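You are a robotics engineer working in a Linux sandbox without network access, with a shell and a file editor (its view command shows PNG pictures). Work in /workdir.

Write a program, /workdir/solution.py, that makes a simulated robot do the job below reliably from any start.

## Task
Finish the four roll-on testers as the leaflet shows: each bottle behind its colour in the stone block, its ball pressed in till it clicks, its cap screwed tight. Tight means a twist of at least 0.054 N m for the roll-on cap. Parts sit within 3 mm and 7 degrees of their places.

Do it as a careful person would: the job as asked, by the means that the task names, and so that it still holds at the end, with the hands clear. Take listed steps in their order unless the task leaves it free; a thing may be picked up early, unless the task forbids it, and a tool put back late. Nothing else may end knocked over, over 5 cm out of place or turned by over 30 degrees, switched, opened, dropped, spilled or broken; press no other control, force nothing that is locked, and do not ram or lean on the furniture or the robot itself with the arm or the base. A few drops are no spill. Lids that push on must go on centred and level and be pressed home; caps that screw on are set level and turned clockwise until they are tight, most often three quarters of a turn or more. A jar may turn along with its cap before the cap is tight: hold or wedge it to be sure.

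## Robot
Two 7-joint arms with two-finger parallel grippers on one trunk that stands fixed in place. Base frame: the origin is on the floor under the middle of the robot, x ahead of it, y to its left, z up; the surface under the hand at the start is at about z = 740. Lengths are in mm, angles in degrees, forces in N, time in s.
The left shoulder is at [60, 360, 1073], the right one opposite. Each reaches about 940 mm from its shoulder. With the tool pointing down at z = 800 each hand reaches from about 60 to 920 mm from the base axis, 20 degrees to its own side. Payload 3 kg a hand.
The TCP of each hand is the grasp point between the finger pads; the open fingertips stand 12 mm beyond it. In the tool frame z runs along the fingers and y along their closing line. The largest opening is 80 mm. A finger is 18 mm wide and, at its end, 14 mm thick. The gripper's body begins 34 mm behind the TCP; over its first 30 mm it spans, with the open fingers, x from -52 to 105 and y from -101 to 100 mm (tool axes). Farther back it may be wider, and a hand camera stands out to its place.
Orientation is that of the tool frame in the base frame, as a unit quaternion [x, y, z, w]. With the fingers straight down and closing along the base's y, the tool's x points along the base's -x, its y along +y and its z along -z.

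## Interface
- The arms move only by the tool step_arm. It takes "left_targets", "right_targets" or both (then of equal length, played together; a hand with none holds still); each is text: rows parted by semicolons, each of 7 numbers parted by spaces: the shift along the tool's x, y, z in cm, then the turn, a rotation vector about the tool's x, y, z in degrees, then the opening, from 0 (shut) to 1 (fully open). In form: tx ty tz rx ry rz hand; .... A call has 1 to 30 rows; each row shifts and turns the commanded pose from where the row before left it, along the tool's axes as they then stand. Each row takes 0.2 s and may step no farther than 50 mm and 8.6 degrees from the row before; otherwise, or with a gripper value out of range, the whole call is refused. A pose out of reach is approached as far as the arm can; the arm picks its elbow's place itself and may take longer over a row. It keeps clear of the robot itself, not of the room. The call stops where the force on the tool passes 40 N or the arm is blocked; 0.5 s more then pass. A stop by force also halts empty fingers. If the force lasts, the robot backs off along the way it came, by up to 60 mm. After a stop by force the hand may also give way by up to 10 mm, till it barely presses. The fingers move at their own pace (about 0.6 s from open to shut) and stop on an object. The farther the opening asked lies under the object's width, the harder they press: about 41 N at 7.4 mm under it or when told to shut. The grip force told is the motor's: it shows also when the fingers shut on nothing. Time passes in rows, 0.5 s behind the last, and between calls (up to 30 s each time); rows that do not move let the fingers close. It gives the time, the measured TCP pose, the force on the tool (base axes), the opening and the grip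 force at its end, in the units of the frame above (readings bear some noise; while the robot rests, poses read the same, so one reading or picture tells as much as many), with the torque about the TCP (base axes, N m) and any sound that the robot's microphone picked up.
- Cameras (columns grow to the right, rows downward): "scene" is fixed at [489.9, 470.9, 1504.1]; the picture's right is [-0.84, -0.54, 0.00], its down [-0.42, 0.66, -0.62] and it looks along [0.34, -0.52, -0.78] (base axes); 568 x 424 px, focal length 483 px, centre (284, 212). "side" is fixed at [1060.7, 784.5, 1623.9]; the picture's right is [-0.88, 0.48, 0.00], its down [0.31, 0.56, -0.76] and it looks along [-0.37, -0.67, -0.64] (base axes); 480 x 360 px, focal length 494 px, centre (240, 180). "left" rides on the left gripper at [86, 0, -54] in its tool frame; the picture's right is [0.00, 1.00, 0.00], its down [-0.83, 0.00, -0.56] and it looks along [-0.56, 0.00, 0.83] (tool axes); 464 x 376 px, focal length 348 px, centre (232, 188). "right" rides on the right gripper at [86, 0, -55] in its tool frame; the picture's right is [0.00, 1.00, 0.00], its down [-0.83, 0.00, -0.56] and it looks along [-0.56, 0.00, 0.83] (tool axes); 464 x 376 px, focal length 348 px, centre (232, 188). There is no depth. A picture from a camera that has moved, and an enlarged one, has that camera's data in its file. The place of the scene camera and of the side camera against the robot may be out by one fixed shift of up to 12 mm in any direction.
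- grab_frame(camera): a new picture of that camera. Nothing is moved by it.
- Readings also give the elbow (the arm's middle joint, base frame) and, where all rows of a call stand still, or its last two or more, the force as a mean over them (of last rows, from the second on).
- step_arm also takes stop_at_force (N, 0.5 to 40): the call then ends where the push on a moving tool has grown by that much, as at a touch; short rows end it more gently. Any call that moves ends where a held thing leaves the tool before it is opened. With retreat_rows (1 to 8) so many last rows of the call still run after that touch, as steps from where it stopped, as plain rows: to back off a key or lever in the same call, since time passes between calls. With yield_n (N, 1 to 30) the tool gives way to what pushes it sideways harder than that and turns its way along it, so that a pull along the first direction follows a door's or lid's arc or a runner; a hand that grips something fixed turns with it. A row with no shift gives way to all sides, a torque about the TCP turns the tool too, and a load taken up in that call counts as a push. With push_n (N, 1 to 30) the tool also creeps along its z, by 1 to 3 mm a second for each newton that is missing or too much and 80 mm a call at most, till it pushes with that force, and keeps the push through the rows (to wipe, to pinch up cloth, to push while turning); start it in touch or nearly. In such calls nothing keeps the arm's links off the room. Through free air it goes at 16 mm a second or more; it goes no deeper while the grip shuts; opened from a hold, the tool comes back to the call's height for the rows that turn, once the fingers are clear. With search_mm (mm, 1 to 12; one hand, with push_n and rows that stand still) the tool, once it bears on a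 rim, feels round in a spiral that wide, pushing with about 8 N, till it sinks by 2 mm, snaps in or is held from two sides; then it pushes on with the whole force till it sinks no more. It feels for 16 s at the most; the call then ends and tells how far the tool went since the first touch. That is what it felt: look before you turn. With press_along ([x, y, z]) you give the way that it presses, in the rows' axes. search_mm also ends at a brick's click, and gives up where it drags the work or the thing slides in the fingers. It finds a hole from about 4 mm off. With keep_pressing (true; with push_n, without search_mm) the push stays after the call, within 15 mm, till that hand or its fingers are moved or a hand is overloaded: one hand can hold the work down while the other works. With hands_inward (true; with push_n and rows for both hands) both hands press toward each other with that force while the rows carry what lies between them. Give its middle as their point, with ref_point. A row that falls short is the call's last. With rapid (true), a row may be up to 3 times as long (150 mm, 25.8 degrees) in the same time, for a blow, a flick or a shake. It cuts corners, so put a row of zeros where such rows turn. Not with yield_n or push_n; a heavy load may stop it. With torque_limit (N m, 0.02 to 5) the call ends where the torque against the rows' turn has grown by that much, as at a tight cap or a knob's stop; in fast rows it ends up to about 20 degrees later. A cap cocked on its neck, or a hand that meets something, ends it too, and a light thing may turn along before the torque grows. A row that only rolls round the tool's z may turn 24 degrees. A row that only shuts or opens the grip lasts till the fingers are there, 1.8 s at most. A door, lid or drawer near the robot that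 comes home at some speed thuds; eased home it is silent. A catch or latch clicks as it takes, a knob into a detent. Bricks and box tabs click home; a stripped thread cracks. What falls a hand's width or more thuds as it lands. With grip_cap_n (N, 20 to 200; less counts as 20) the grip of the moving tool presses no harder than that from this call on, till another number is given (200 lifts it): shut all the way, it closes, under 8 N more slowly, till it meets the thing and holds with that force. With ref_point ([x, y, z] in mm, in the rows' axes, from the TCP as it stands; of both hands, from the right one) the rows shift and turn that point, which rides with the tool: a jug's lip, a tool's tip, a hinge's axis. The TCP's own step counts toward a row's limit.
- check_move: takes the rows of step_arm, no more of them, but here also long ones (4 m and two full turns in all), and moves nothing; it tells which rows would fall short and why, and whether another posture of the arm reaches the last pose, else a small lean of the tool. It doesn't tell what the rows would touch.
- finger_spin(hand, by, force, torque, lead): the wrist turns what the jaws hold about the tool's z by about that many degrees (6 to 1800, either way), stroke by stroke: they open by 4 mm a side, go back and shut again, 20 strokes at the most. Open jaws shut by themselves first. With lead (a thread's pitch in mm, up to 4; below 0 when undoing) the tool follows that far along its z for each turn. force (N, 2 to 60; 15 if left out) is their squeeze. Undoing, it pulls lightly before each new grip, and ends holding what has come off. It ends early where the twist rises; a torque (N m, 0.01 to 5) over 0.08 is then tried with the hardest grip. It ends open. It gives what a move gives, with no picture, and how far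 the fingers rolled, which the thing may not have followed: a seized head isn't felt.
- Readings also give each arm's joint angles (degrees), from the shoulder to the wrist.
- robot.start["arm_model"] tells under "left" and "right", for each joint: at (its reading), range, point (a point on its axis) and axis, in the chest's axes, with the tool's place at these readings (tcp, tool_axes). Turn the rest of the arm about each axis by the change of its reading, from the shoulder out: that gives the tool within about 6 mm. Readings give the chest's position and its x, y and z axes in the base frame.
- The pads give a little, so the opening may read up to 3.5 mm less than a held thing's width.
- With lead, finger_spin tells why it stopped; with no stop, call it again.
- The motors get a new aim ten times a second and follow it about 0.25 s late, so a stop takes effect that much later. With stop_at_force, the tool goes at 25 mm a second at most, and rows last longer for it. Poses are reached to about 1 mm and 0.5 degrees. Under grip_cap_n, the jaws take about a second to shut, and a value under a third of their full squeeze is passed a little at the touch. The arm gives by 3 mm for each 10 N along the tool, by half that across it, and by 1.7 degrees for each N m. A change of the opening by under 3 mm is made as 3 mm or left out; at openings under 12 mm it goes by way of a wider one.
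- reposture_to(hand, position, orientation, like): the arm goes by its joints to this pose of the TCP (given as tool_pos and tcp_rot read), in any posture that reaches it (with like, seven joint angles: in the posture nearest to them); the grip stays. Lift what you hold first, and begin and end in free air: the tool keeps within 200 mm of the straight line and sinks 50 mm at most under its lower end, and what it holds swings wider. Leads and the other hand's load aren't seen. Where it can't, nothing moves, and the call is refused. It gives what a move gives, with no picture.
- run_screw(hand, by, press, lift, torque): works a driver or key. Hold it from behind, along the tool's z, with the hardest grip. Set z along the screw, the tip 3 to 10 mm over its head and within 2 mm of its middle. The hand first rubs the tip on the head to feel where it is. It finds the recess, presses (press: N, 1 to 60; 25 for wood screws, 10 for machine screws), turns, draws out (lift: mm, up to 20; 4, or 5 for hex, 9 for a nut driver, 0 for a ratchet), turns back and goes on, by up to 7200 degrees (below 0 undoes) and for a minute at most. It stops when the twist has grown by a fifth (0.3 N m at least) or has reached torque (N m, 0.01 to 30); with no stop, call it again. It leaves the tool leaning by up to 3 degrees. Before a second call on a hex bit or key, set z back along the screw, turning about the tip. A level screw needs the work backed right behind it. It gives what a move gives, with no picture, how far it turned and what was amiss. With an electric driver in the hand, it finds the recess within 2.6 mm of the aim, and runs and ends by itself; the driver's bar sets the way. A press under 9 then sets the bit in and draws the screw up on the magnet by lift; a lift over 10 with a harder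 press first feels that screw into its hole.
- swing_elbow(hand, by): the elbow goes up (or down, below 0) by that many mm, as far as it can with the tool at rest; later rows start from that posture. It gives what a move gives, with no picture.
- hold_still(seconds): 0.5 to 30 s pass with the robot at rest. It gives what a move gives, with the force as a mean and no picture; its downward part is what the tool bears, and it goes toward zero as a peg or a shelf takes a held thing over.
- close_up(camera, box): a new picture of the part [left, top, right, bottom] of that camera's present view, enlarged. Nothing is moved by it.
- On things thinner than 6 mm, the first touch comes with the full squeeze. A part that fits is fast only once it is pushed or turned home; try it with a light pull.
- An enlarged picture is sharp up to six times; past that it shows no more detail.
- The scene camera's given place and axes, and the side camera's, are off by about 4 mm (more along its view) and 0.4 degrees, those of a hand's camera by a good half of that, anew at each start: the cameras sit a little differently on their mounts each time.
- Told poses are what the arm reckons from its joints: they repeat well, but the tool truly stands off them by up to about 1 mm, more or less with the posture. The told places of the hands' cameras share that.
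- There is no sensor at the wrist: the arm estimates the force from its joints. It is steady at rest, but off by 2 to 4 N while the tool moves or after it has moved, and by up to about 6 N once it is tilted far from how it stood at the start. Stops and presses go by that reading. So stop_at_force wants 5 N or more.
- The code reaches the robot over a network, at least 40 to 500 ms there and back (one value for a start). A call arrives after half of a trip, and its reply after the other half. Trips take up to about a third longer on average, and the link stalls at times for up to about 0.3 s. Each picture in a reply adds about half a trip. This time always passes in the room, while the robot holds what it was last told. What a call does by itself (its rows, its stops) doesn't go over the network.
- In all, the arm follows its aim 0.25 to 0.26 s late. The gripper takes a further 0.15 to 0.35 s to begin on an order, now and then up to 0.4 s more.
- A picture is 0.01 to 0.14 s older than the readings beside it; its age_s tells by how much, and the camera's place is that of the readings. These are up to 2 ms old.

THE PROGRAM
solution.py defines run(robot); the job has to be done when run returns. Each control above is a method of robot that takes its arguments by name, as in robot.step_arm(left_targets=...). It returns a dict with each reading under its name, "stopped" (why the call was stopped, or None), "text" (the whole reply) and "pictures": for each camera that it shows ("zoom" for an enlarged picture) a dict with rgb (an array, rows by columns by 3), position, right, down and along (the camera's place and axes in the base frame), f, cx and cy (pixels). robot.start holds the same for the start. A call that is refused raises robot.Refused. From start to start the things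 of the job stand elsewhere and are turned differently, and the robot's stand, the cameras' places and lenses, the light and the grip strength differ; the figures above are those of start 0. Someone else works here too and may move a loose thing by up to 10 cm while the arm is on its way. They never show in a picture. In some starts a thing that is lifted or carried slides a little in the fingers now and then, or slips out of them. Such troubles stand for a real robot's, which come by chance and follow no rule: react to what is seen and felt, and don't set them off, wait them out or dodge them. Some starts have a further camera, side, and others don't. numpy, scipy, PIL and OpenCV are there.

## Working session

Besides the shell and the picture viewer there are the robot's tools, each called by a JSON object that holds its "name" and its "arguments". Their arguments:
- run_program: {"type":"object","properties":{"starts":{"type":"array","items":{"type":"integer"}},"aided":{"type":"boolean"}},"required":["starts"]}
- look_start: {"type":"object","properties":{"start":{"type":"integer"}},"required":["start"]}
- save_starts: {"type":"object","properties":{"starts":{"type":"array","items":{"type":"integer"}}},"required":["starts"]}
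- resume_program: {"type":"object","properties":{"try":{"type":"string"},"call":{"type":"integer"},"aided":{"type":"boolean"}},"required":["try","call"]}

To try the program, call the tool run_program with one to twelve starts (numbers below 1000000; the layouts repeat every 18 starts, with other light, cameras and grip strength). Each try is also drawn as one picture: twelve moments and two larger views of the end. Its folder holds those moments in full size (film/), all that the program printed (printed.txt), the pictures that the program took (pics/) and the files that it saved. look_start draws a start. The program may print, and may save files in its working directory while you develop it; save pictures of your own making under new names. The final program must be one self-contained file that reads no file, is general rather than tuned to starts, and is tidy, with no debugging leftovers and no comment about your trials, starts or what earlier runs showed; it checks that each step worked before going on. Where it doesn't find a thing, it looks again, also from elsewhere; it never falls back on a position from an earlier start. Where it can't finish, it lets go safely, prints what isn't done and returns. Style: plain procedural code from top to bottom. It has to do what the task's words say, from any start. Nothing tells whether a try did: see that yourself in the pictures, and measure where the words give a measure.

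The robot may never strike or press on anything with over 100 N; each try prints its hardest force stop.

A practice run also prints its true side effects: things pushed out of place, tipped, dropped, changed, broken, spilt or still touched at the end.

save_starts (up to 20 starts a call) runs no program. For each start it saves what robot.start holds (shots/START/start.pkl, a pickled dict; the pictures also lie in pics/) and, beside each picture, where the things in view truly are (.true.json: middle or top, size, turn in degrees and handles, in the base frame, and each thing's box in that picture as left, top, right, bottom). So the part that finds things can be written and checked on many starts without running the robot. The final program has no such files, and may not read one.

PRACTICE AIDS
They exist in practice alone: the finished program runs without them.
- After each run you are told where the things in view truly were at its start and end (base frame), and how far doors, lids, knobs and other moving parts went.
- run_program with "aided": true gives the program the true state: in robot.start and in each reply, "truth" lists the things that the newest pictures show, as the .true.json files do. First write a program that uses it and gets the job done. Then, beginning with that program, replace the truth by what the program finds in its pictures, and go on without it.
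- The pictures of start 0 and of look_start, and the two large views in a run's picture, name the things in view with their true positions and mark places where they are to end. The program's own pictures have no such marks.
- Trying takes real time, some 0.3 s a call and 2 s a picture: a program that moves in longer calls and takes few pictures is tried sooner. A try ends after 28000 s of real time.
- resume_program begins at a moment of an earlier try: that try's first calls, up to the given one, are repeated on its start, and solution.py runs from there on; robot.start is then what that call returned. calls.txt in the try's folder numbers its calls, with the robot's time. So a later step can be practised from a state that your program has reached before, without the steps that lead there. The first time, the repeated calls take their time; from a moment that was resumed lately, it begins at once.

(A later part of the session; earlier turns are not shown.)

```bash
cd /workdir && ls && wc -l src/*.py && ls dev && cat dev/p.sh && cat dev/build.py
```

```text
dev
pics
runs
shots
solution.py
src
src_020
start0
view
   92 src/10_head.py
  305 src/20_motion.py
  409 src/30_vision.py
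  113 src/40_survey.py
  214 src/50_plan.py
  423 src/60_skills.py
   33 src/70_run.py
 1589 total
base.py
build.py
cal0.py
d1.py
d2.py
e1.py
e2.py
e3.py
e4.py
e5.py
e6.py
ed.py
lib.py
log.py
mont.py
p.sh
show.py
stat.py
summ.py
t.py
t_b.py
t_c.py
t_cls.py
t_exam.py
t_load.py
t_load2.py
t_loc.py
t_mem.py
t_plan.py
t_plan2.py
t_prof.py
t_rib.py
t_sur.py
t_v.py
tw.py
u.py
x1.py
x2.py
x3.py
x4.py
x5.py
x6.py
x7.py
x8.py
#!/bin/bash
# p.sh RUN [from-regex]
grep -v '^\.*$' /workdir/runs/$1/printed.txt | grep -v 'close_on>feel_to.*g [0-9.]* *$' | sed -e "s/the force on the tool changed.*/touch/; s/stopped in row [0-9]* ([a-z]* hand): //; s/; the commanded.*//; s/{'stop_at_force': \([0-9]*\)}/sf\1/; s/{'push_n': \([0-9]*\)}/p\1/; s/finish>//; s/bring>//; s/  */ /g" | awk -v r="${2:-.}" '$0~r{f=1} f' | cut -c1-${3:-170}
import sys,glob
def build(extra=(),out='solution.py',skip=()):
    parts=[open(f).read().rstrip('\n') for f in sorted(glob.glob('/workdir/src/*.py')) if not any(k in f for k in skip)]+[open(f).read().rstrip('\n') for f in extra]
    open('/workdir/'+out,'w').write('\n\n\n'.join(parts)+'\n')
if __name__=='__main__': build(sys.argv[1:])
```

```bash
cd /workdir && cat src/10_head.py src/20_motion.py
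```

```text
"""Finishes four roll-on testers: bottles into the stone block, balls pressed in, caps screwed tight.

Lengths are in mm, angles in degrees, forces in N. A pose is (x, y, z, yaw, tilt) in the base frame.
A part's pose gives its middle; its tilt is 0 when it stands and 90 or -90 when it lies.
A tool's pose gives its TCP; its tilt is 0 when the fingers point straight down, and the tilt turns it
about the fingers' closing line.
"""
import cv2
import numpy as np
from scipy.optimize import least_squares
from scipy.spatial.transform import Rotation

HANDS = ("left", "right")
SIDE = {"left": 1, "right": -1}
UP = np.array([0, 0, 1, 0, 0])
FINGERS_DOWN = np.diag([-1.0, 1.0, -1.0])

# The block's and the holder's poses give the middles of their tops, the leaflet's that of its front foot.
COLOURS = ("purple", "green", "orange", "pink")
BLOCK_SIZE = (192, 68, 28)
HOLES = np.array([[x, 10, 0] for x in (-69, -23, 23, 69)], float)
HOLE_RADIUS, HOLE_DEPTH = 10.3, 18
PATCH_Y, PATCH_SIZE = -19.5, (37.5, 20)
HOLDER_SIZE = (176, 40, 22)
SOCKETS = np.array([[x, 0, 0] for x in (-67.5, -22.5, 22.5, 67.5)], float)
LEAFLET_WIDTH, LEAFLET_DEPTH, LEAFLET_HEIGHT, LEAFLET_SLOPE = 420, 193, 265, 1.88

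# Each part is round. pieces: its convex pieces, as (height over its middle, radius);
# grip: the height of the TCP over its middle; seat: the height of its middle over the block when it is home.
PARTS = {
    "bottle": dict(length=70, radius=10, grip=14, seat=17, bands=[(-19.1, 10.1), (18.6, 10.1)],
                   pieces=[[(-35, 9.7), (-34, 10.2), (19.2, 10.2), (23.6, 7.5)], [(23.6, 7.5), (27, 7.9), (32, 7.9), (35, 7.2)]]),
    "ball": dict(length=22, radius=7, grip=11.3, seat=55.5, bands=[(9.4, 4.3)],
                 pieces=[[(-3, 7.25), (6, 7.25), (9.4, 5), (11, 2)], [(-11, 5), (-3, 5.4)]]),
    "cap": dict(length=29, radius=10.5, grip=10.5, seat=56, bands=[(-14.3, 10.3), (13.5, 10.2), (14.3, 9.4)],
                pieces=[[(-14.3, 10.3), (13.5, 10.3), (14.3, 9.4)]]),
}
STEM = 8
THREAD_TURN, THREAD_RISE = 720, 6
AREA = ((330, 960), (-520, 470))


class Trouble(Exception):
    """A step did not go as it should."""


def turn_of(pose):
    """Rotation matrices of one pose or of an array of poses."""
    pose = np.asarray(pose, float)
    yaw, tilt = np.radians(pose[..., 3]), np.radians(pose[..., 4])
    cy, sy, ct, st = np.cos(yaw), np.sin(yaw), np.cos(tilt), np.sin(tilt)
    rows = [cy * ct, -sy, -cy * st, sy * ct, cy, -sy * st, st, 0 * st, ct]
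    return np.stack(rows, -1).reshape(*pose.shape[:-1], 3, 3)


def to_base(pose, points):
    """Points given in the frame of a pose (or of each of many poses), in the base frame."""
    pose = np.asarray(pose, float)
    return np.atleast_2d(points) @ np.swapaxes(turn_of(pose), -1, -2) + pose[..., None, :3]


def to_frame(pose, points):
    return (points - pose[:3]) @ turn_of(pose)


def lies(part):
    return abs(abs(part["pose"][4]) - 90) < 45


def wrap(angle):
    return (angle + 180) % 360 - 180


def bearing(vector):
    return np.degrees(np.arctan2(vector[..., 1], vector[..., 0]))


def elevation(vector):
    return np.degrees(np.arctan2(vector[..., 2], np.hypot(vector[..., 0], vector[..., 1])))


def apart(one, other):
    """Distance as seen from above."""
    return np.hypot(one[..., 0] - other[..., 0], one[..., 1] - other[..., 1])


def batches(poses):
    return np.array_split(poses, len(poses) // 2000 + 1)


def grid(*axes):
    return np.stack(np.meshgrid(*axes, indexing="ij"), -1).reshape(-1, len(axes)).astype(float)
# ---------------------------------------------------------------- moving the arms

def make_rig(robot):
    start = robot.start
    chest, axes = np.array(start["chest position"]), np.array(start["chest axes"])
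    return dict(robot=robot, reply=start,
                shoulder={hand: chest + start["arm_model"][hand]["point"][0] @ axes for hand in HANDS},
                opening={hand: 80.0 for hand in HANDS},
                mount={hand: np.zeros(6) for hand in HANDS},
                tint={hand: None for hand in HANDS},
                load={hand: None for hand in HANDS},
                clicked=False, shunned=[])


def reading(rig, hand, name):
    return np.array(rig["reply"][f"{hand}_{name}"])


def tool_pose(rig, hand):
    """The measured pose, with the yaw counted the way the wrist has wound."""
    position = reading(rig, hand, "tool_pos")
    turn = Rotation.from_quat(reading(rig, hand, "tcp_rot")).as_matrix() @ FINGERS_DOWN
    wound = bearing(position - rig["shoulder"][hand]) + SIDE[hand] * reading(rig, hand, "joint angles")[6]
    yaw = wound + wrap(np.degrees(np.arctan2(-turn[0, 1], turn[1, 1])) - wound)
    return np.array([*position, yaw, np.degrees(np.arctan2(turn[2, 0], turn[2, 2]))])


def between(start, poses, step, turn):
    """Poses from start through the given ones, at most step and turn from each other."""
    path = []
    for pose in poses:
        gap = pose - start
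        count = int(np.ceil(max(np.linalg.norm(gap[:3]) / step, np.hypot(*gap[3:]) / turn)))
        path += [start + gap * (k + 1) / count for k in range(count)]
        start = pose
    return np.array(path or [start])


def rows_along(rig, hand, path):
    """The rows that take the tool from where it stands along a path."""
    position = reading(rig, hand, "tool_pos")
    facing = Rotation.from_quat(reading(rig, hand, "tcp_rot")).as_matrix()
    rows = []
    for pose in path:
        turn = turn_of(pose) @ FINGERS_DOWN
        rows.append([*(pose[:3] - position) @ facing / 10,
                     *Rotation.from_matrix(facing.T @ turn).as_rotvec(degrees=True)])
        position, facing = pose[:3], turn
    return rows


def as_targets(rig, hand, rows):
    opening = rig["opening"][hand] / 80
    return {f"{hand}_targets": ";".join(" ".join(f"{value:.4f}" for value in (*row, opening)) for row in rows)}


def play(rig, hand, rows, **options):
    """Plays rows; gives the reason if they were stopped."""
    for first in range(0, len(rows), 30):
        rig["reply"] = rig["robot"].step_arm(**as_targets(rig, hand, rows[first:first + 30]), **options)
        rig["clicked"] |= any(sound in str(rig["reply"].get("heard")) for sound in ("snap", "click"))
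        if rig["reply"]["stopped"]:
            break
    return rig["reply"]["stopped"]


def still(count):
    return [[0] * 6] * count


def move(rig, hand, poses, step=45, tolerance=0.8):
    """Goes through the poses in free air and makes sure of the last one."""
    for _ in range(3):
        path = between(tool_pose(rig, hand), poses, step, 8)
        stopped = play(rig, hand, rows_along(rig, hand, path) + still(1))
        if stopped:
            raise Trouble(f"the {hand} arm was stopped: {stopped}")
        miss = tool_pose(rig, hand) - poses[-1]
        off, turned = np.linalg.norm(miss[:3]), np.hypot(*miss[3:])
        if off < tolerance and turned < tolerance:
            return
        if off > 20 or turned > 6:
            break
        poses = poses[-1:]
    if off > 2.5 or turned > 2:
        raise Trouble(f"the {hand} arm fell short by {off:.0f} mm and {turned:.0f} degrees")


def rows_up(rig, hand, rise, step):
    """Rows that go straight up (or down, below 0), whatever small error the pose has."""
    count = int(np.ceil(abs(rise) / step))
    upward = Rotation.from_quat(reading(rig, hand, "tcp_rot")).inv().apply([0, 0, rise / count / 10])
    return [[*upward, 0, 0, 0]] * count


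def set_opening(rig, hand, opening):
    """Opens or shuts the fingers; gives the opening that they reach."""
    rig["opening"][hand] = float(opening)
    play(rig, hand, still(3))
    return reading(rig, hand, "opening")


def can_reach(rig, hand, poses):
    start = tool_pose(rig, hand)
    for step, turn in ((100, 20), (200, 40), (400, 80)):
        path = between(start, poses, step, turn)
        if len(path) <= 30:
            break
    try:
        verdict = rig["robot"].check_move(**as_targets(rig, hand, rows_along(rig, hand, path)))
    except rig["robot"].Refused:
        return False
    return not verdict.get(f"{hand} hand would fall short")


# ---------------------------------------------------------------- keeping clear of things

def box_points(xs, ys, zs, spacing):
    """Points on the faces of a box."""
    axes = [np.linspace(low, high, int(np.ceil((high - low) / spacing)) + 1) for low, high in (xs, ys, zs)]
    points = grid(*axes)
    return points[((points == points.min(0)) | (points == points.max(0))).any(1)]


FAR = 40.0
PARKED = (420, 350, 320, -45, 0)
CAMERA = np.array([86, 0, -54])
WRIST = box_points((-1, 1), (-1, 1), (-1, 1), 0.5)
WRIST *= 65 / np.linalg.norm(WRIST, axis=1, keepdims=True)


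def hand_points(opening):
    """Points on the fingers, and on the rest of the hand with its camera and wrist, in the tool frame."""
    finger = np.vstack([box_points((-9, 9), (0, 14), (-9, 12), 6), box_points((-10, 10), (0, 20), (-22, -14), 7),
                        box_points((-10, 10), (0, 26), (-34, -26), 7)]) + [0, opening / 2, 0]
    rest = [box_points((-22, 22), (-101, 101), (-50, -34), 11), box_points((-32, 32), (-101, 101), (-115, -60), 22),
            box_points((-52, -28), (-15, 15), (-85, -47), 12), box_points((72, 114), (-18, 18), (-90, -48), 11),
            box_points((40, 72), (-8, 8), (-115, -80), 16), box_points((-55, 55), (-95, 95), (-160, -120), 28),
            box_points((-50, 50), (-50, 50), (-260, -180), 33)]
    return np.vstack([finger, finger * [1, -1, 1]]), np.vstack(rest)


def ring_points(rings, count):
    angles = np.linspace(0, 2 * np.pi, count, endpoint=False)
    return np.array([[r * np.cos(a), r * np.sin(a), s] for s, r in rings for a in angles])


def prism(pose, half_x, half_y, radius, top, slope=0.0):
    """An obstacle: a rounded rectangle on the table, raised to a top that may rise along its y."""
    return dict(pose=np.array([*pose[:2], 0, pose[3], 0]), half=(half_x, half_y), radius=radius, top=top, slope=slope)


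def part_prism(part):
    length, radius, pose = PARTS[part["kind"]]["length"], PARTS[part["kind"]]["radius"], part["pose"]
    if abs(abs(pose[4]) - 90) > 45:
        return prism(pose, 0, 0, radius, pose[2] + length / 2)
    return prism(pose, length / 2, radius, 0, pose[2] + radius)


def obstacles(world, but=()):
    """All that stands on the table, without the parts in but. What lies beside the searched area counts as taken."""
    found = [part_prism(part) for part in world["loose"] + fitted_parts(world)
             if not any(apart(part["pose"], other["pose"]) < 6 for other in but)]
    for name, size in (("block", BLOCK_SIZE), ("holder", HOLDER_SIZE)):
        if world[name] is not None:
            found.append(prism(world[name], size[0] / 2, size[1] / 2, 0, world[name][2]))
    found += [prism([650, limit + np.sign(limit) * 100, 0, 0], 400, 100, 0, world["table"] + 110) for limit in AREA[1]]
    if world["leaflet"] is not None:
        middle = [*to_base(world["leaflet"], [0, LEAFLET_DEPTH / 2, 0])[0], *world["leaflet"][3:]]
        found.append(prism(middle, LEAFLET_WIDTH / 2, LEAFLET_DEPTH / 2, 0, world["table"] + LEAFLET_HEIGHT,
                           LEAFLET_SLOPE))
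    return found


def distance_to(thing, table, points):
    """For each set of points, the least distance to an obstacle, as far as FAR."""
    low, high = points.min((0, 1)), points.max((0, 1))
    span = np.hypot(*thing["half"]) + thing["radius"] + FAR
    if thing["top"] + FAR < low[2] or apart(np.clip(thing["pose"][:3], low, high), thing["pose"]) > span:
        return np.full(len(points), FAR)
    local = to_frame(thing["pose"], points)
    beside = np.hypot(*[np.maximum(np.abs(local[..., k]) - thing["half"][k], 0) for k in (0, 1)]) - thing["radius"]
    above = local[..., 2] - thing["top"]
    if thing["slope"]:
        face = table + thing["slope"] * (local[..., 1] + thing["half"][1])
        above = np.maximum(above, (local[..., 2] - face) / np.hypot(1, thing["slope"]))
    return np.minimum(np.hypot(np.maximum(beside, 0), np.maximum(above, 0)).min(1), FAR)


def clearances(rig, hand, world, poses, opening, but=(), load=None):
    """How far the hand, with what it holds, stays from the table and each obstacle (columns) at each pose (rows)."""
    poses = np.atleast_2d(poses)
    fingers, rest = [to_base(poses, points @ FINGERS_DOWN) for points in hand_points(opening)]
    rest = np.concatenate([rest, wrist_point(rig, hand, poses)[:, None] + WRIST], 1)
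    if load is not None:
        rest = np.concatenate([rest, to_base(held_pose(poses, load), ring_points(sum(PARTS[load["kind"]]["pieces"], []), 12))], 1)
    gaps = [np.minimum(distance_to(thing, world["table"], fingers), distance_to(thing, world["table"], rest) * 0.7)
            for thing in obstacles(world, but)]
    return np.column_stack(gaps + [(rest[..., 2].min(1) - world["table"]) * 0.7])


def wrist_point(rig, hand, poses):
    """Where the forearm ends: behind the tool, and off its axis toward the shoulder."""
    axis = turn_of(poses)[..., 2]
    behind = poses[..., :3] + 207 * axis
    inward = rig["shoulder"][hand] - behind
    inward -= axis * (inward * axis).sum(-1, keepdims=True)
    return behind + 88 * inward / np.linalg.norm(inward, axis=-1, keepdims=True)


def elbow_side(rig, hand, poses):
    """About how far the elbow stands out to its side. It follows a hand that leans outward, or outward and back."""
    ahead = poses[..., :3] - rig["shoulder"][hand]
    lean = np.radians(poses[..., 3] + 180 * (poses[..., 4] > 0) - bearing(ahead))
    swing = np.clip(3 * SIDE[hand] * np.sin(lean), 0, 1) * (180 - 72 * np.cos(lean))
    return SIDE[hand] * (poses[..., 1] - ahead[..., 1] * 2 / 3) + swing * np.abs(np.sin(np.radians(poses[..., 4])))


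def slack(rig, hand, poses):
    """How far each pose lies inside the arm's reach, the wrist's winding and the room; below 0, it lies outside."""
    wrist = wrist_point(rig, hand, poses)
    stretch = np.linalg.norm(wrist - rig["shoulder"][hand], axis=-1)
    wound = SIDE[hand] * (poses[..., 3] - bearing(poses[..., :3] - rig["shoulder"][hand]))
    return np.min([715 - stretch, stretch - 280, 3 * (105 - wound), 3 * (wound + 195),
                   480 - np.abs(wrist[..., 1]), 440 - elbow_side(rig, hand, poses)], 0)


def is_far(start, end):
    return apart(start, end) > 60 or np.abs(end - start)[3:].max() > 30


def route(rig, hand, world, start, end, load=None):
    """Poses that lead from start to end: up, across over all that is in the way, and down.

    A much tilted tool is set upright for a long way, on which it would swing the elbow."""
    opening = 20 if load else max(rig["opening"][hand], 40)
    for level in np.arange(world["table"] + 110, world["table"] + 420, 20):
        corners = [pose + UP * max(level - pose[2], 0) for pose in (start, start, end, end)]
        for corner in corners[1:3]:
            if is_far(start, end) and abs(corner[4]) > 25 and slack(rig, hand, corner * [1, 1, 1, 1, 0]) > 0:
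                corner[4] = 0
        if clearances(rig, hand, world, between(corners[0], corners, 15, 8), opening, load=load).min() > 12:
            break
    return corners + [end]


def straighten(rig, hand, pose):
    """If the elbow has wandered sideways, toward a wall perhaps, brings it back with the tool over this free pose."""
    joints = reading(rig, hand, "joint angles")
    if -5 < joints[2] < 20 or joints[5] < 20:
        return
    move(rig, hand, [pose + UP * 30], tolerance=5)
    like = reading(rig, hand, "joint angles")
    like[[0, 2]] += 1.5 * (like[2] - 6) * np.array([1, -1])
    try:
        rig["reply"] = rig["robot"].reposture_to(hand=hand, position=rig["reply"][f"{hand}_tool_pos"],
                                                 orientation=rig["reply"][f"{hand}_tcp_rot"], like=like.tolist())
    except rig["robot"].Refused:
        rig["reply"] = rig["robot"].swing_elbow(hand=hand, by=100)


def travel(rig, hand, world, pose, tolerance=0.8):
    """Takes the hand to a pose over all that is in the way, with the elbow set right before the tool tilts."""
    start, load = tool_pose(rig, hand), rig["load"][hand]
    if is_far(start, pose):
        up, leaving, arriving, over, _ = route(rig, hand, world, start, pose, load)
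        if leaving[4] != up[4]:
            move(rig, hand, [up, leaving], tolerance=5)
        straighten(rig, hand, leaving)
        if arriving[4] != over[4]:
            move(rig, hand, [leaving, arriving], tolerance=5)
            straighten(rig, hand, arriving)
    move(rig, hand, route(rig, hand, world, tool_pose(rig, hand), pose, load), tolerance=tolerance)


def mirrored(hand, world, pose):
    """A pose given for the left hand and over the table, for either hand."""
    return np.array(pose, float) * [1, SIDE[hand], 1, SIDE[hand], 1] + UP * world["table"]


def park(rig, hand, world):
    pose = mirrored(hand, world, PARKED)
    if np.abs(tool_pose(rig, hand) - pose).max() > 10:
        travel(rig, hand, world, pose, tolerance=5)


def other(hand):
    return HANDS[1 - HANDS.index(hand)]


def held_pose(tool, load):
    """The pose of a held part. A load keeps the part's middle and tilt as seen from the tool's pose."""
    tool = np.asarray(tool, float)
    middle = to_base(tool, load["offset"])[..., 0, :]
    return np.concatenate([middle, tool[..., 3:] + [0, load["tilt"]]], -1)


def seat_pose(world, slot, kind):
    """Where a part sits when it is home."""
    return np.array([*to_base(world["block"], HOLES[slot] + [0, 0, PARTS[kind]["seat"]])[0], 0, 0])


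def fitted_parts(world):
    return [dict(kind=kind, colour=COLOURS[slot], pose=seat_pose(world, slot, kind) + UP * rise)
            for slot, stack in enumerate(world["stacks"]) for kind, rise in stack.items()]
```

```bash
cd /workdir && cat src/30_vision.py
```

```text
# ---------------------------------------------------------------- pictures

# Looks of surfaces, as (brightness, red over green, green over blue) in logarithms and against the table's wood:
# the usual values, and their spread.
LOOKS = [("wood", (0, 0, 0), (0.35, 0.05, 0.06)),
         ("wood", (0.3, -0.07, -0.09), (0.3, 0.05, 0.05)),
         ("wood", (-0.6, -0.03, -0.04), (0.3, 0.05, 0.06)),
         ("holder", (0.6, 0.01, 0.15), (0.3, 0.07, 0.07)),
         ("pale", (0.85, -0.23, -0.19), (0.4, 0.06, 0.08)),
         ("dark", (-1.5, -0.15, -0.24), (0.5, 0.16, 0.1)),
         ("dark", (-0.45, -0.27, -0.28), (0.45, 0.07, 0.09)),
         ("purple", (0.2, 0.15, -1.0), (0.6, 0.16, 0.2)),
         ("green", (0, -0.85, 0.42), (0.6, 0.18, 0.2)),
         ("orange", (0.4, 0.35, 0.65), (0.45, 0.22, 0.22)),
         ("pink", (0.7, 0.14, -0.43), (0.45, 0.17, 0.09))]
SURFACES = tuple(dict.fromkeys(name for name, _, _ in LOOKS))


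def smoothed(rgb):
    return cv2.GaussianBlur(rgb.astype(np.float32), (0, 0), 0.7)


def look_of(rgb):
    red, green, blue = np.moveaxis(np.log(smoothed(rgb) + 8), 2, 0)
    return np.dstack([(red + green + blue) / 3, red - green, green - blue])


def wood_tint(pictures):
    """The tint that most of the pictures' area has."""
    tints = np.vstack([look_of(picture["rgb"])[::3, ::3, 1:].reshape(-1, 2) for picture in pictures])
    tints = tints[(tints > 0.03).all(1)]
    tint = np.median(tints, 0)
    for _ in range(5):
        tint = np.median(tints[(np.abs(tints - tint) < 0.08).all(1)], 0)
    return tint


def surfaces_in(rgb, tint):
    """For each pixel, how likely each surface is."""
    look = look_of(rgb)
    wood = (np.abs(look[..., 1:] - tint) < (0.08, 0.08)).all(2).astype(np.float32)
    usual = np.array([np.median(look[..., 0][wood > 0]) if wood.sum() > 500 else look[..., 0].mean(), *tint])
    small = cv2.resize(np.dstack([look * wood[..., None], wood]), None, fx=0.125, fy=0.125, interpolation=cv2.INTER_AREA)
    near = cv2.resize(cv2.GaussianBlur(small, (0, 0), 4), wood.shape[::-1])
    look -= (near[..., :3] + 0.05 * usual) / (near[..., 3:] + 0.05)
    odds = np.zeros((*wood.shape, len(SURFACES)), np.float32)
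    for name, middle, spread in LOOKS:
        off = (((look - np.float32(middle)) / np.float32(spread)) ** 2).sum(2)
        odds[..., SURFACES.index(name)] += (1 + off / 6) ** -5 / np.prod(spread) ** 0.5
    return (odds / odds.sum(2, keepdims=True)).astype(np.float16)


def mounted(view, mount):
    """The view, its camera shifted and turned on its mount by these amounts."""
    position, axes = view["told"]
    return dict(view, position=position + mount[:3] @ axes,
                axes=Rotation.from_rotvec(mount[3:], degrees=True).as_matrix() @ axes)


def project(view, points):
    seen = (points - view["position"]) @ view["axes"].T
    return view["centre"] + view["focal"] * seen[..., :2] / np.maximum(seen[..., 2:], 1)


def cover(mask, view, points, margin=0):
    """Blanks out the part of a mask that the hull of the points takes up."""
    hull = cv2.convexHull(np.clip(project(view, points), -5000, 5000).astype(np.int32))
    cv2.fillConvexPoly(mask, hull, 0)
    if margin:
        cv2.polylines(mask, [hull], True, 0, 2 * margin)


def make_view(picture, mount, tint, tool, opening):
    """A picture with its camera, its surfaces and a mask of what the fingers leave in sight."""
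    left, _, right = np.linalg.svd([picture["right"], picture["down"], picture["along"]])
    view = mounted(dict(told=(np.array(picture["position"]), left @ right), focal=picture["f"],
                        centre=np.array([picture["cx"], picture["cy"]]), rgb=smoothed(picture["rgb"])), mount)
    if tint is not None:
        view["surfaces"] = surfaces_in(picture["rgb"], tint)
    view["open"] = np.ones(picture["rgb"].shape[:2], np.uint8)
    view["open"][[0, -1]] = view["open"][:, [0, -1]] = 0
    for finger in np.split(hand_points(opening)[0], 2):
        cover(view["open"], view, to_base(tool, finger @ FINGERS_DOWN), round(view["focal"] / 100))
    return view


def pixels_of(view, points):
    """Row and column of each point, held inside the picture."""
    place = project(view, points)
    height, width = view["open"].shape
    return np.clip(place[..., 1], 0, height - 1).astype(int), np.clip(place[..., 0], 0, width - 1).astype(int)


def body_points(thing):
    """The corners of a thing's convex pieces in its own frame."""
    if thing["kind"] in PARTS:
        return [ring_points(piece, 36) for piece in PARTS[thing["kind"]]["pieces"]]
    if thing["kind"] == "leaflet":
        return [np.array([[x, y, z] for x in (-LEAFLET_WIDTH / 2, LEAFLET_WIDTH / 2) for y, z in
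                          ((0, 0), (LEAFLET_DEPTH, 0), (LEAFLET_HEIGHT / LEAFLET_SLOPE, LEAFLET_HEIGHT))])]
    if thing["kind"] == "patches":
        return [grid((-88, 88), (PATCH_Y - 11, PATCH_Y + 11), (0,))]
    size = BLOCK_SIZE if thing["kind"] == "block" else HOLDER_SIZE
    return [grid((-0.5, 0.5), (-0.5, 0.5), (-1, 0)) * size]


def without(views, things, margin=1):
    """The views with these things blanked out."""
    views = [dict(view, open=view["open"].copy()) for view in views]
    for view in views:
        for thing in things:
            for piece in body_points(thing):
                cover(view["open"], view, to_base(thing["pose"], piece), margin)
    return views


# ---------------------------------------------------------------- matching patterns of surfaces

def pattern(*groups):
    """Groups of (points, surfaces, weight): a weight over 0 asks for these surfaces there, one below 0 for others.

    The first group has to show at least in part."""
    return [(np.array(points, float), [SURFACES.index(name) for name in names], weight)
            for points, names, weight in groups]


def facing(heights, radius, angles):
    """Points on a round part's side, at angles from the camera's direction. See round_axes for the five numbers."""
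    return [[radius * np.cos(a), radius * np.sin(a), s, 0, 0] for s in heights for a in np.radians(angles)]


def flanks(heights, radius):
    return facing(heights, radius, (-90, 90))


def rim(height, radius, margin):
    """Points round the outline of a round part's end, a margin outside it."""
    end = np.sign(height)
    return [[0, (radius + margin) * np.sin(a), height, end * radius * np.cos(a), end * margin * np.cos(a)]
            for a in np.radians((-55, -20, 20, 55))]


def round_axes(view, poses):
    """For each pose: toward the camera, across, along the axis, and the axis as the camera sees it, foreshortened
    like an end's face and at full length. Also the sine of the angle under which the axis is seen."""
    axis, sight = turn_of(poses)[..., 2], view["position"] - poses[:, :3] + 1e-3
    sight /= np.linalg.norm(sight, axis=1, keepdims=True)
    across = np.cross(axis, sight)
    sine = np.linalg.norm(across, axis=1, keepdims=True)
    across /= sine
    upward = np.cross(sight, across)
    return np.stack([np.cross(across, axis), across, axis, upward * np.sqrt(1.0001 - sine ** 2), upward], 1), sine[:, 0]


def bottle_groups(colour):
    label = facing((-15, -5, 5, 14), 10, (-62, -30, 0, 30, 62))
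    return [(label, (colour,), 0.2), (label, (colour, "pale"), 0.35),
            (facing((-31, -25), 10, (-50, 0, 50)), ("dark",), 0.2),
            (facing((23, 28), 7.7, (-50, 0, 50)) + rim(34, 7.5, -3), ("dark",), 0.3),
            (flanks((-10, 0, 10), 13.5), (colour,), -0.25),
            (flanks((-28,), 14) + flanks((32,), 12) + rim(-35, 10, 3.5) + rim(35, 7.5, 3.5), ("dark",), -0.4)]


def leaflet_face(xs, rises):
    return [[x, rise / LEAFLET_SLOPE, rise] for x in xs for rise in rises]


PATTERNS = {
    "cap": pattern((flanks((-10, 0, 10), 8) + flanks((-8, 8), 2) + rim(-14.5, 10.4, -2.5) + rim(14.5, 10, -2.5), ("dark",), 1),
                   (flanks((-12, 0, 12), 13) + rim(-14.5, 10.4, 2.5) + rim(14.5, 10, 2.5), ("dark",), -0.8)),
    "ball": pattern((flanks((0, 4), 4.5) + flanks((2,), 1) + rim(-3, 6.9, -2.5) + rim(8, 6, -2.5), ("pale",), 1),
                    (flanks((0, 5), 9.5) + rim(-11, 5.4, 2.5) + rim(9, 6, 2.5), ("pale",), -0.8)),
    "block": pattern((grid((-91, -46, 0, 46, 91), (-4, 14, 29), (0,)), ("pale",), 0.32),
                     *[(hole * [1, 0, 0] + grid((-15, 0, 15), (PATCH_Y - 6, PATCH_Y + 6), (0,)), (colour,), 0.17)
                       for hole, colour in zip(HOLES, COLOURS)]),
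    "holder": pattern((grid((-84, -45, 0, 45, 84), (-16, 0, 16), (0,)), ("holder", "orange"), 1),
                      (grid((-60, 0, 60), (-26, 26), (0,)), ("holder",), -0.25),
                      (grid((-93, 93), (-10, 10), (0,)), ("holder",), -0.25),
                      (SOCKETS + [0, 0, 2], ("holder", "orange"), -0.15)),
    "leaflet": pattern((leaflet_face(np.linspace(-203, 203, 12), (6, 14)), ("pale",), 0.6),
                       (leaflet_face((-203, 203), (30, 60, 90, 120)), ("pale",), 0.4),
                       (grid(np.linspace(-203, 203, 12), (-7,), (0,)), ("pale",), -0.6),
                       (leaflet_face((-218, 218), (6, 20, 40)), ("pale",), -0.4)),
    "ball on bottle": pattern((flanks((0, 4), 4.5) + flanks((2,), 1) + rim(8, 6, -2.5), ("pale",), 0.6),
                              (facing((-7, -11), 7.7, (-40, 0, 40)), ("dark",), 0.4)),
    "cap on bottle": pattern((flanks((-8, 0, 8), 8) + flanks((-4, 4), 2), ("dark",), 0.8),
                             (rim(14.5, 10, -2.5), ("dark",), 0.2), (flanks((0, 10), 13), ("dark",), -0.4)),
    **{colour + " in block": pattern(*bottle_groups(colour)[:2], (bottle_groups(colour)[3][0], ("dark",), 0.45))
       for colour in COLOURS},
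    "leaflet foot": pattern(([[0, 12, 12]], ("pale",), 1), ([[0, -16, -6]], ("pale",), -1)),
    **{colour + " spot": pattern((grid((-8, 0, 8), (-8, 0, 8), (3,)), (colour,), 1)) for colour in COLOURS},
    **{colour: pattern(*bottle_groups(colour)) for colour in COLOURS}}


def match(views, name, poses):
    """How well a pattern shows at each pose: about 1 at best, 0 or less where it is out of sight."""
    shown, seen = np.zeros((2, len(PATTERNS[name]), len(poses)))
    for view in views:
        axes, worth = np.swapaxes(turn_of(poses), 1, 2), 1
        if PATTERNS[name][0][0].shape[1] == 5:
            axes, sine = round_axes(view, poses)
            worth = 1 if name in PARTS else np.minimum(2 * sine, 1) ** 2
        for k, (points, surfaces, _) in enumerate(PATTERNS[name]):
            rows, columns = pixels_of(view, points @ axes + poses[:, None, :3])
            visible = view["open"][rows, columns]
            shown[k] += worth * (visible * sum(view["surfaces"][rows, columns, s] for s in surfaces)).mean(1)
            seen[k] += worth * visible.mean(1)
    weights = np.array([weight for _, _, weight in PATTERNS[name]])
    shares = (shown + 0.05 * (weights < 0)[:, None]) / (seen + 0.1)
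    return weights @ shares * np.minimum(shares[0] / 0.15, 1)


def best_match(views, name, poses, step, turn):
    """The best of the poses, bettered in ever smaller steps, and its score."""
    if not len(poses):
        return None, -1
    scores = np.concatenate([match(views, name, some) for some in batches(poses)])
    pose = poses[scores.argmax()]
    moves = grid((-1, -0.5, 0, 0.5, 1), (-1, -0.5, 0, 0.5, 1), (0,), (-1, -0.5, 0, 0.5, 1), (0,))
    for scale in (1, 0.7, 0.5):
        poses = pose + moves * [step, step, 0, turn, 0] * scale
        scores = match(views, name, poses)
        weights = np.exp((scores - scores.max()) / 0.02)
        pose = weights @ poses / weights.sum()
    return pose, scores.max()


# ---------------------------------------------------------------- fitting outlines to edges

def round_outline(view, part, floor):
    """Points on a round part's outline and bands, in its own frame, with their directions along it."""
    pieces = [piece for piece in body_points(part) if to_base(part["pose"], piece)[:, 2].max() > floor + 2]
    pixels = [project(view, to_base(part["pose"], piece)).astype(np.float32) for piece in pieces]
    hulls = [cv2.convexHull(seen, returnPoints=False)[:, 0] for seen in pixels]
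    points, ways = [], []
    for k, (piece, seen, hull) in enumerate(zip(pieces, pixels, hulls)):
        loop = np.append(hull, hull[0])
        run = np.append(0, np.cumsum(np.linalg.norm(np.diff(seen[loop], axis=0), axis=1)))
        for length in np.linspace(0, run[-1], 100 if k == 0 else 50, endpoint=False):
            side = np.searchsorted(run, length, "right") - 1
            share = (length - run[side]) / (run[side + 1] - run[side])
            spot = tuple(map(float, seen[loop[side]] * (1 - share) + seen[loop[side + 1]] * share))
            if all(cv2.pointPolygonTest(pixels[j][hulls[j]], spot, True) < -1 for j in range(len(pieces)) if j != k):
                ways.append(piece[loop[side + 1]] - piece[loop[side]])
                points.append(piece[loop[side]] + share * ways[-1])
    toward = np.radians(bearing(to_frame(part["pose"], view["position"])))
    for height, radius in PARTS[part["kind"]]["bands"]:
        for angle in toward + np.linspace(-1, 1, 11):
            points.append([radius * np.cos(angle), radius * np.sin(angle), height])
            ways.append([-np.sin(angle), np.cos(angle), 0])
    return np.array(points), np.array(ways)


def block_outline():
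    """Points on the borders of the block's patches and holes, with their directions along them."""
    marks = []
    for hole in HOLES:
        for sign in (-1, 1):
            marks += [[hole[0] + a * PATCH_SIZE[0], PATCH_Y + sign * PATCH_SIZE[1] / 2, 0, 1, 0, 0]
                      for a in np.linspace(-0.4, 0.4, 8)]
            marks += [[hole[0] + sign * PATCH_SIZE[0] / 2, PATCH_Y + a * PATCH_SIZE[1], 0, 0, 1, 0]
                      for a in np.linspace(-0.35, 0.35, 6)]
        marks += [[*hole[:2] + HOLE_RADIUS * np.array([np.cos(a), np.sin(a)]), -0.7, -np.sin(a), np.cos(a), 0]
                  for a in np.linspace(0, 2 * np.pi, 20, endpoint=False)]
    return np.hsplit(np.array(marks), 2)


def visible_outline(view, thing, floor):
    """The outline's points that are in sight and over the floor, their pixels, and its directions there."""
    points, ways = block_outline() if thing["kind"] == "block" else round_outline(view, thing, floor)
    placed = to_base(thing["pose"], points)
    keep = (view["open"][pixels_of(view, placed)] > 0) & (placed[:, 2] > floor)
    if keep.sum() < 12:
        raise Trouble(f"the {thing['kind']} is out of sight")
    points, ways = points[keep], ways[keep] / np.linalg.norm(ways[keep], axis=1, keepdims=True)
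    pixels = project(view, placed[keep])
    along = project(view, to_base(thing["pose"], points + 0.05 * ways)) - pixels
    return points, pixels, along / np.linalg.norm(along, axis=1, keepdims=True)


def edge_scores(view, thing, poses, floor):
    """How strongly the thing's outline is drawn in the picture at each of these poses near its own."""
    points, _, along = visible_outline(view, thing, floor)
    blur = 0.4 * view["focal"] / np.linalg.norm(thing["pose"][:3] - view["position"])
    soft = cv2.GaussianBlur(view["rgb"], (0, 0), blur)
    down, right = np.gradient(soft, axis=(0, 1)) / (soft.mean(2, keepdims=True) + 20) * (blur + 1)
    scores = []
    for some in batches(poses):
        spots = pixels_of(view, to_base(some, points))
        across = np.linalg.norm(right[spots] * along[:, 1:] - down[spots] * along[:, :1], axis=2)
        lengthwise = np.linalg.norm(right[spots] * along[:, :1] + down[spots] * along[:, 1:], axis=2)
        scores.append((np.tanh(np.maximum(across - lengthwise, 0) / 0.25) * view["open"][spots]).mean(1))
    return np.concatenate(scores)


def find_edges(view, thing, reach, floor):
    """The edges in the picture within reach (mm) of the thing's outline."""
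    points, pixels, along = visible_outline(view, thing, floor)
    normals = along[:, ::-1] * [1, -1]
    per_mm = view["focal"] / np.linalg.norm(thing["pose"][:3] - view["position"])
    pitch = max(0.5, per_mm / 12)
    count = int(max(reach * per_mm, 1.5) / pitch) + 3
    steps = np.arange(-count, count + 1) * pitch
    spots = pixels[:, None] + normals[:, None] * steps[:, None] - 0.5
    profile = sum(cv2.remap(view["rgb"], (spots + k * 2 * pitch * along[:, None]).astype(np.float32), None,
                            cv2.INTER_LINEAR, borderMode=cv2.BORDER_REPLICATE) for k in (-1, 0, 1)) / 3
    slope = np.linalg.norm(profile[:, 4:] - profile[:, :-4], axis=2) / (profile.mean((1, 2))[:, None] + 20)
    before, here, after = slope[:, :-2], slope[:, 1:-1], slope[:, 2:]
    steps = steps[3:-3]
    peaks = (here > before) * (here >= after) * np.minimum(here, 0.4 + 0.3 * here) * (1 - 0.5 * (steps / steps[-1]) ** 2)
    best = np.arange(len(points)), peaks.argmax(1)
    shift = steps[best[1]] + pitch * 0.5 * (before - after)[best] / np.minimum((before - 2 * here + after)[best], -1e-6)
    weights = np.clip((here[best] - 0.05) / 0.25, 0, 1) * (peaks[best] > 0)
    return dict(points=points, pixels=pixels + normals * (shift * (weights > 0))[:, None], normals=normals,
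                weights=weights, per_mm=per_mm)


def misfit(view, pose, edges):
    """How far (mm) the outline at a pose lies off the edges."""
    return ((project(view, to_base(pose, edges["points"])) - edges["pixels"]) * edges["normals"]).sum(1) / edges["per_mm"]


def fit(view, thing, spread, reaches=(2.5, 1.5, 0.8), floor=0, expected=None):
    """The pose that lays the thing's outline on the edges, and the share of the outline that lies on one.

    spread: how far each number of the pose is likely to be from the expected one."""
    pose, spread = thing["pose"], np.maximum(spread, 1e-3)
    expected = pose if expected is None else expected
    for reach in reaches:
        edges = find_edges(view, dict(thing, pose=pose), reach, floor)
        for _ in range(4):
            off = misfit(view, pose, edges)
            weights = edges["weights"] / (1 + (3 * off / reach) ** 2) / 0.5
            slopes = np.column_stack([misfit(view, pose + 0.01 * move, edges) - off for move in np.eye(5)]) / 0.01
            pose = pose - np.linalg.lstsq(np.vstack([slopes * weights[:, None], np.diag(1 / spread)]),
                                          np.append(off * weights, (pose - expected) / spread), rcond=None)[0]
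    off = misfit(view, pose, edges)
    return pose, np.mean((edges["weights"] > 0.2) * np.exp(-(off / 0.45) ** 2)), edges


def locate(view, part, name, span, floor=0):
    """Looks for a part within span of its place; gives its pose and how well it shows there, from 0 to 1."""
    shifts = np.arange(-span, span + 0.1, 1)
    best = (part["pose"], 0)
    turns = {"bottle": np.r_[-18:19:2, 162:199:2], "ball": np.r_[-180:180:9], "cap": np.r_[-20:21:5]}[part["kind"]]
    for turn in turns if lies(part) else (0,):
        middle = part["pose"] + [0, 0, 0, turn, 0]
        poses = middle + grid(shifts, shifts, (0,), (0,), (0,))
        looks = match([view], name, poses)
        scores = edge_scores(view, dict(part, pose=middle), poses, floor) + 0.4 * looks
        if scores.max() > best[1] and looks[scores.argmax()] > 0.1:
            best = (poses[scores.argmax()], scores.max())
    if not best[1]:
        return best
    return fit(view, dict(part, pose=best[0]), (2, 2, 0.15, 8 * lies(part), 0), (1.5, 1, 0.7), floor)[:2]


def slid_pose(view, tool, load):
    """The pose of a held part, which may have sunk in the fingers and turned about their closing line."""
    pose = held_pose(tool, load)
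    slides = grid(np.arange(-4, 4.1), (-0.6, 0, 0.6), np.arange(-9, 3.1, 0.6), (0,), np.arange(-20, 21, 2))
    level = turn_of([0, 0, 0, tool[3], 0])
    poses = held_pose(tool + np.column_stack([slides[:, :3] @ level.T, slides[:, 3:]]), load)
    scores = edge_scores(view, dict(kind=load["kind"], pose=pose), poses, 0)
    sizes = np.linalg.norm(slides / [1.2, 3, 2.5, 1, 5], axis=1)
    if scores.max() < max(scores[sizes < 0.8].max() + 0.12, 0.45):
        return pose
    weights = np.exp((scores - scores.max()) / 0.015 - 1.5 * sizes)
    return weights @ poses / weights.sum()


def fit_mount(views, block):
    """The camera's shift and turn on its mount, and the block's pose, that agree with all views of the block."""
    sightings = []
    for view in views:
        rough, score = best_match([view], "block", block + grid((-6, 0, 6), (-6, 0, 6), (-4, 0, 4), (0,), (0,)), 4, 2)
        if score > 0.5:
            _, quality, edges = fit(view, dict(kind="block", pose=rough), (5, 5, 5, 3, 1))
            if quality > 0.45:
                sightings.append((view, edges))
    if sum(edges["per_mm"] > 1.4 for _, edges in sightings) < 3:
        raise Trouble("the block was not seen well enough to set up the camera")
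    guess, spread = np.append(block[:4], np.zeros(6)), np.array([8, 8, 2, 5, 2.5, 2.5, 2.5, 0.3, 0.3, 0.3])

    def errors(values):
        offs = [misfit(mounted(view, values[4:]), [*values[:4], 0], edges) * edges["weights"]
                * edges["per_mm"] / len(edges["weights"]) ** 0.5 * 3 for view, edges in sightings]
        return np.concatenate(offs + [(values - guess) / spread * 0.5])

    values = least_squares(errors, guess, x_scale=spread).x
    return values[4:], np.append(values[:4], 0)


def upturned(view, pose):
    """From -1 to 1, how much it looks as if a cap's ends were the other way round: its ribs stop short of the shut one."""
    angles = np.radians(bearing(to_frame(pose, view["position"])) + np.arange(-55, 55.1, 1))

    def ribs(heights):
        points = np.stack(np.broadcast_arrays(10.3 * np.cos(angles), 10.3 * np.sin(angles), heights[:, None]), -1)
        spots = (project(view, to_base(pose, points)) - 0.5).astype(np.float32)
        shade = cv2.remap(view["rgb"], spots, None, cv2.INTER_LINEAR, borderMode=cv2.BORDER_REPLICATE).mean((0, 2))
        shade = np.log(shade + 20)[None]
        return (cv2.GaussianBlur(shade, (0, 0), 1.2) - cv2.GaussianBlur(shade, (0, 0), 6))[0]

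    changes = []
    for end in (1, -1):
        within, outer = ribs(end * np.linspace(9, 11, 20)), ribs(end * np.linspace(12.4, 13.4, 12))
        changes.append(np.sum((outer - within) ** 2) / (np.sum(outer ** 2 + within ** 2) + 1e-3))
    return changes[1] - changes[0]
```

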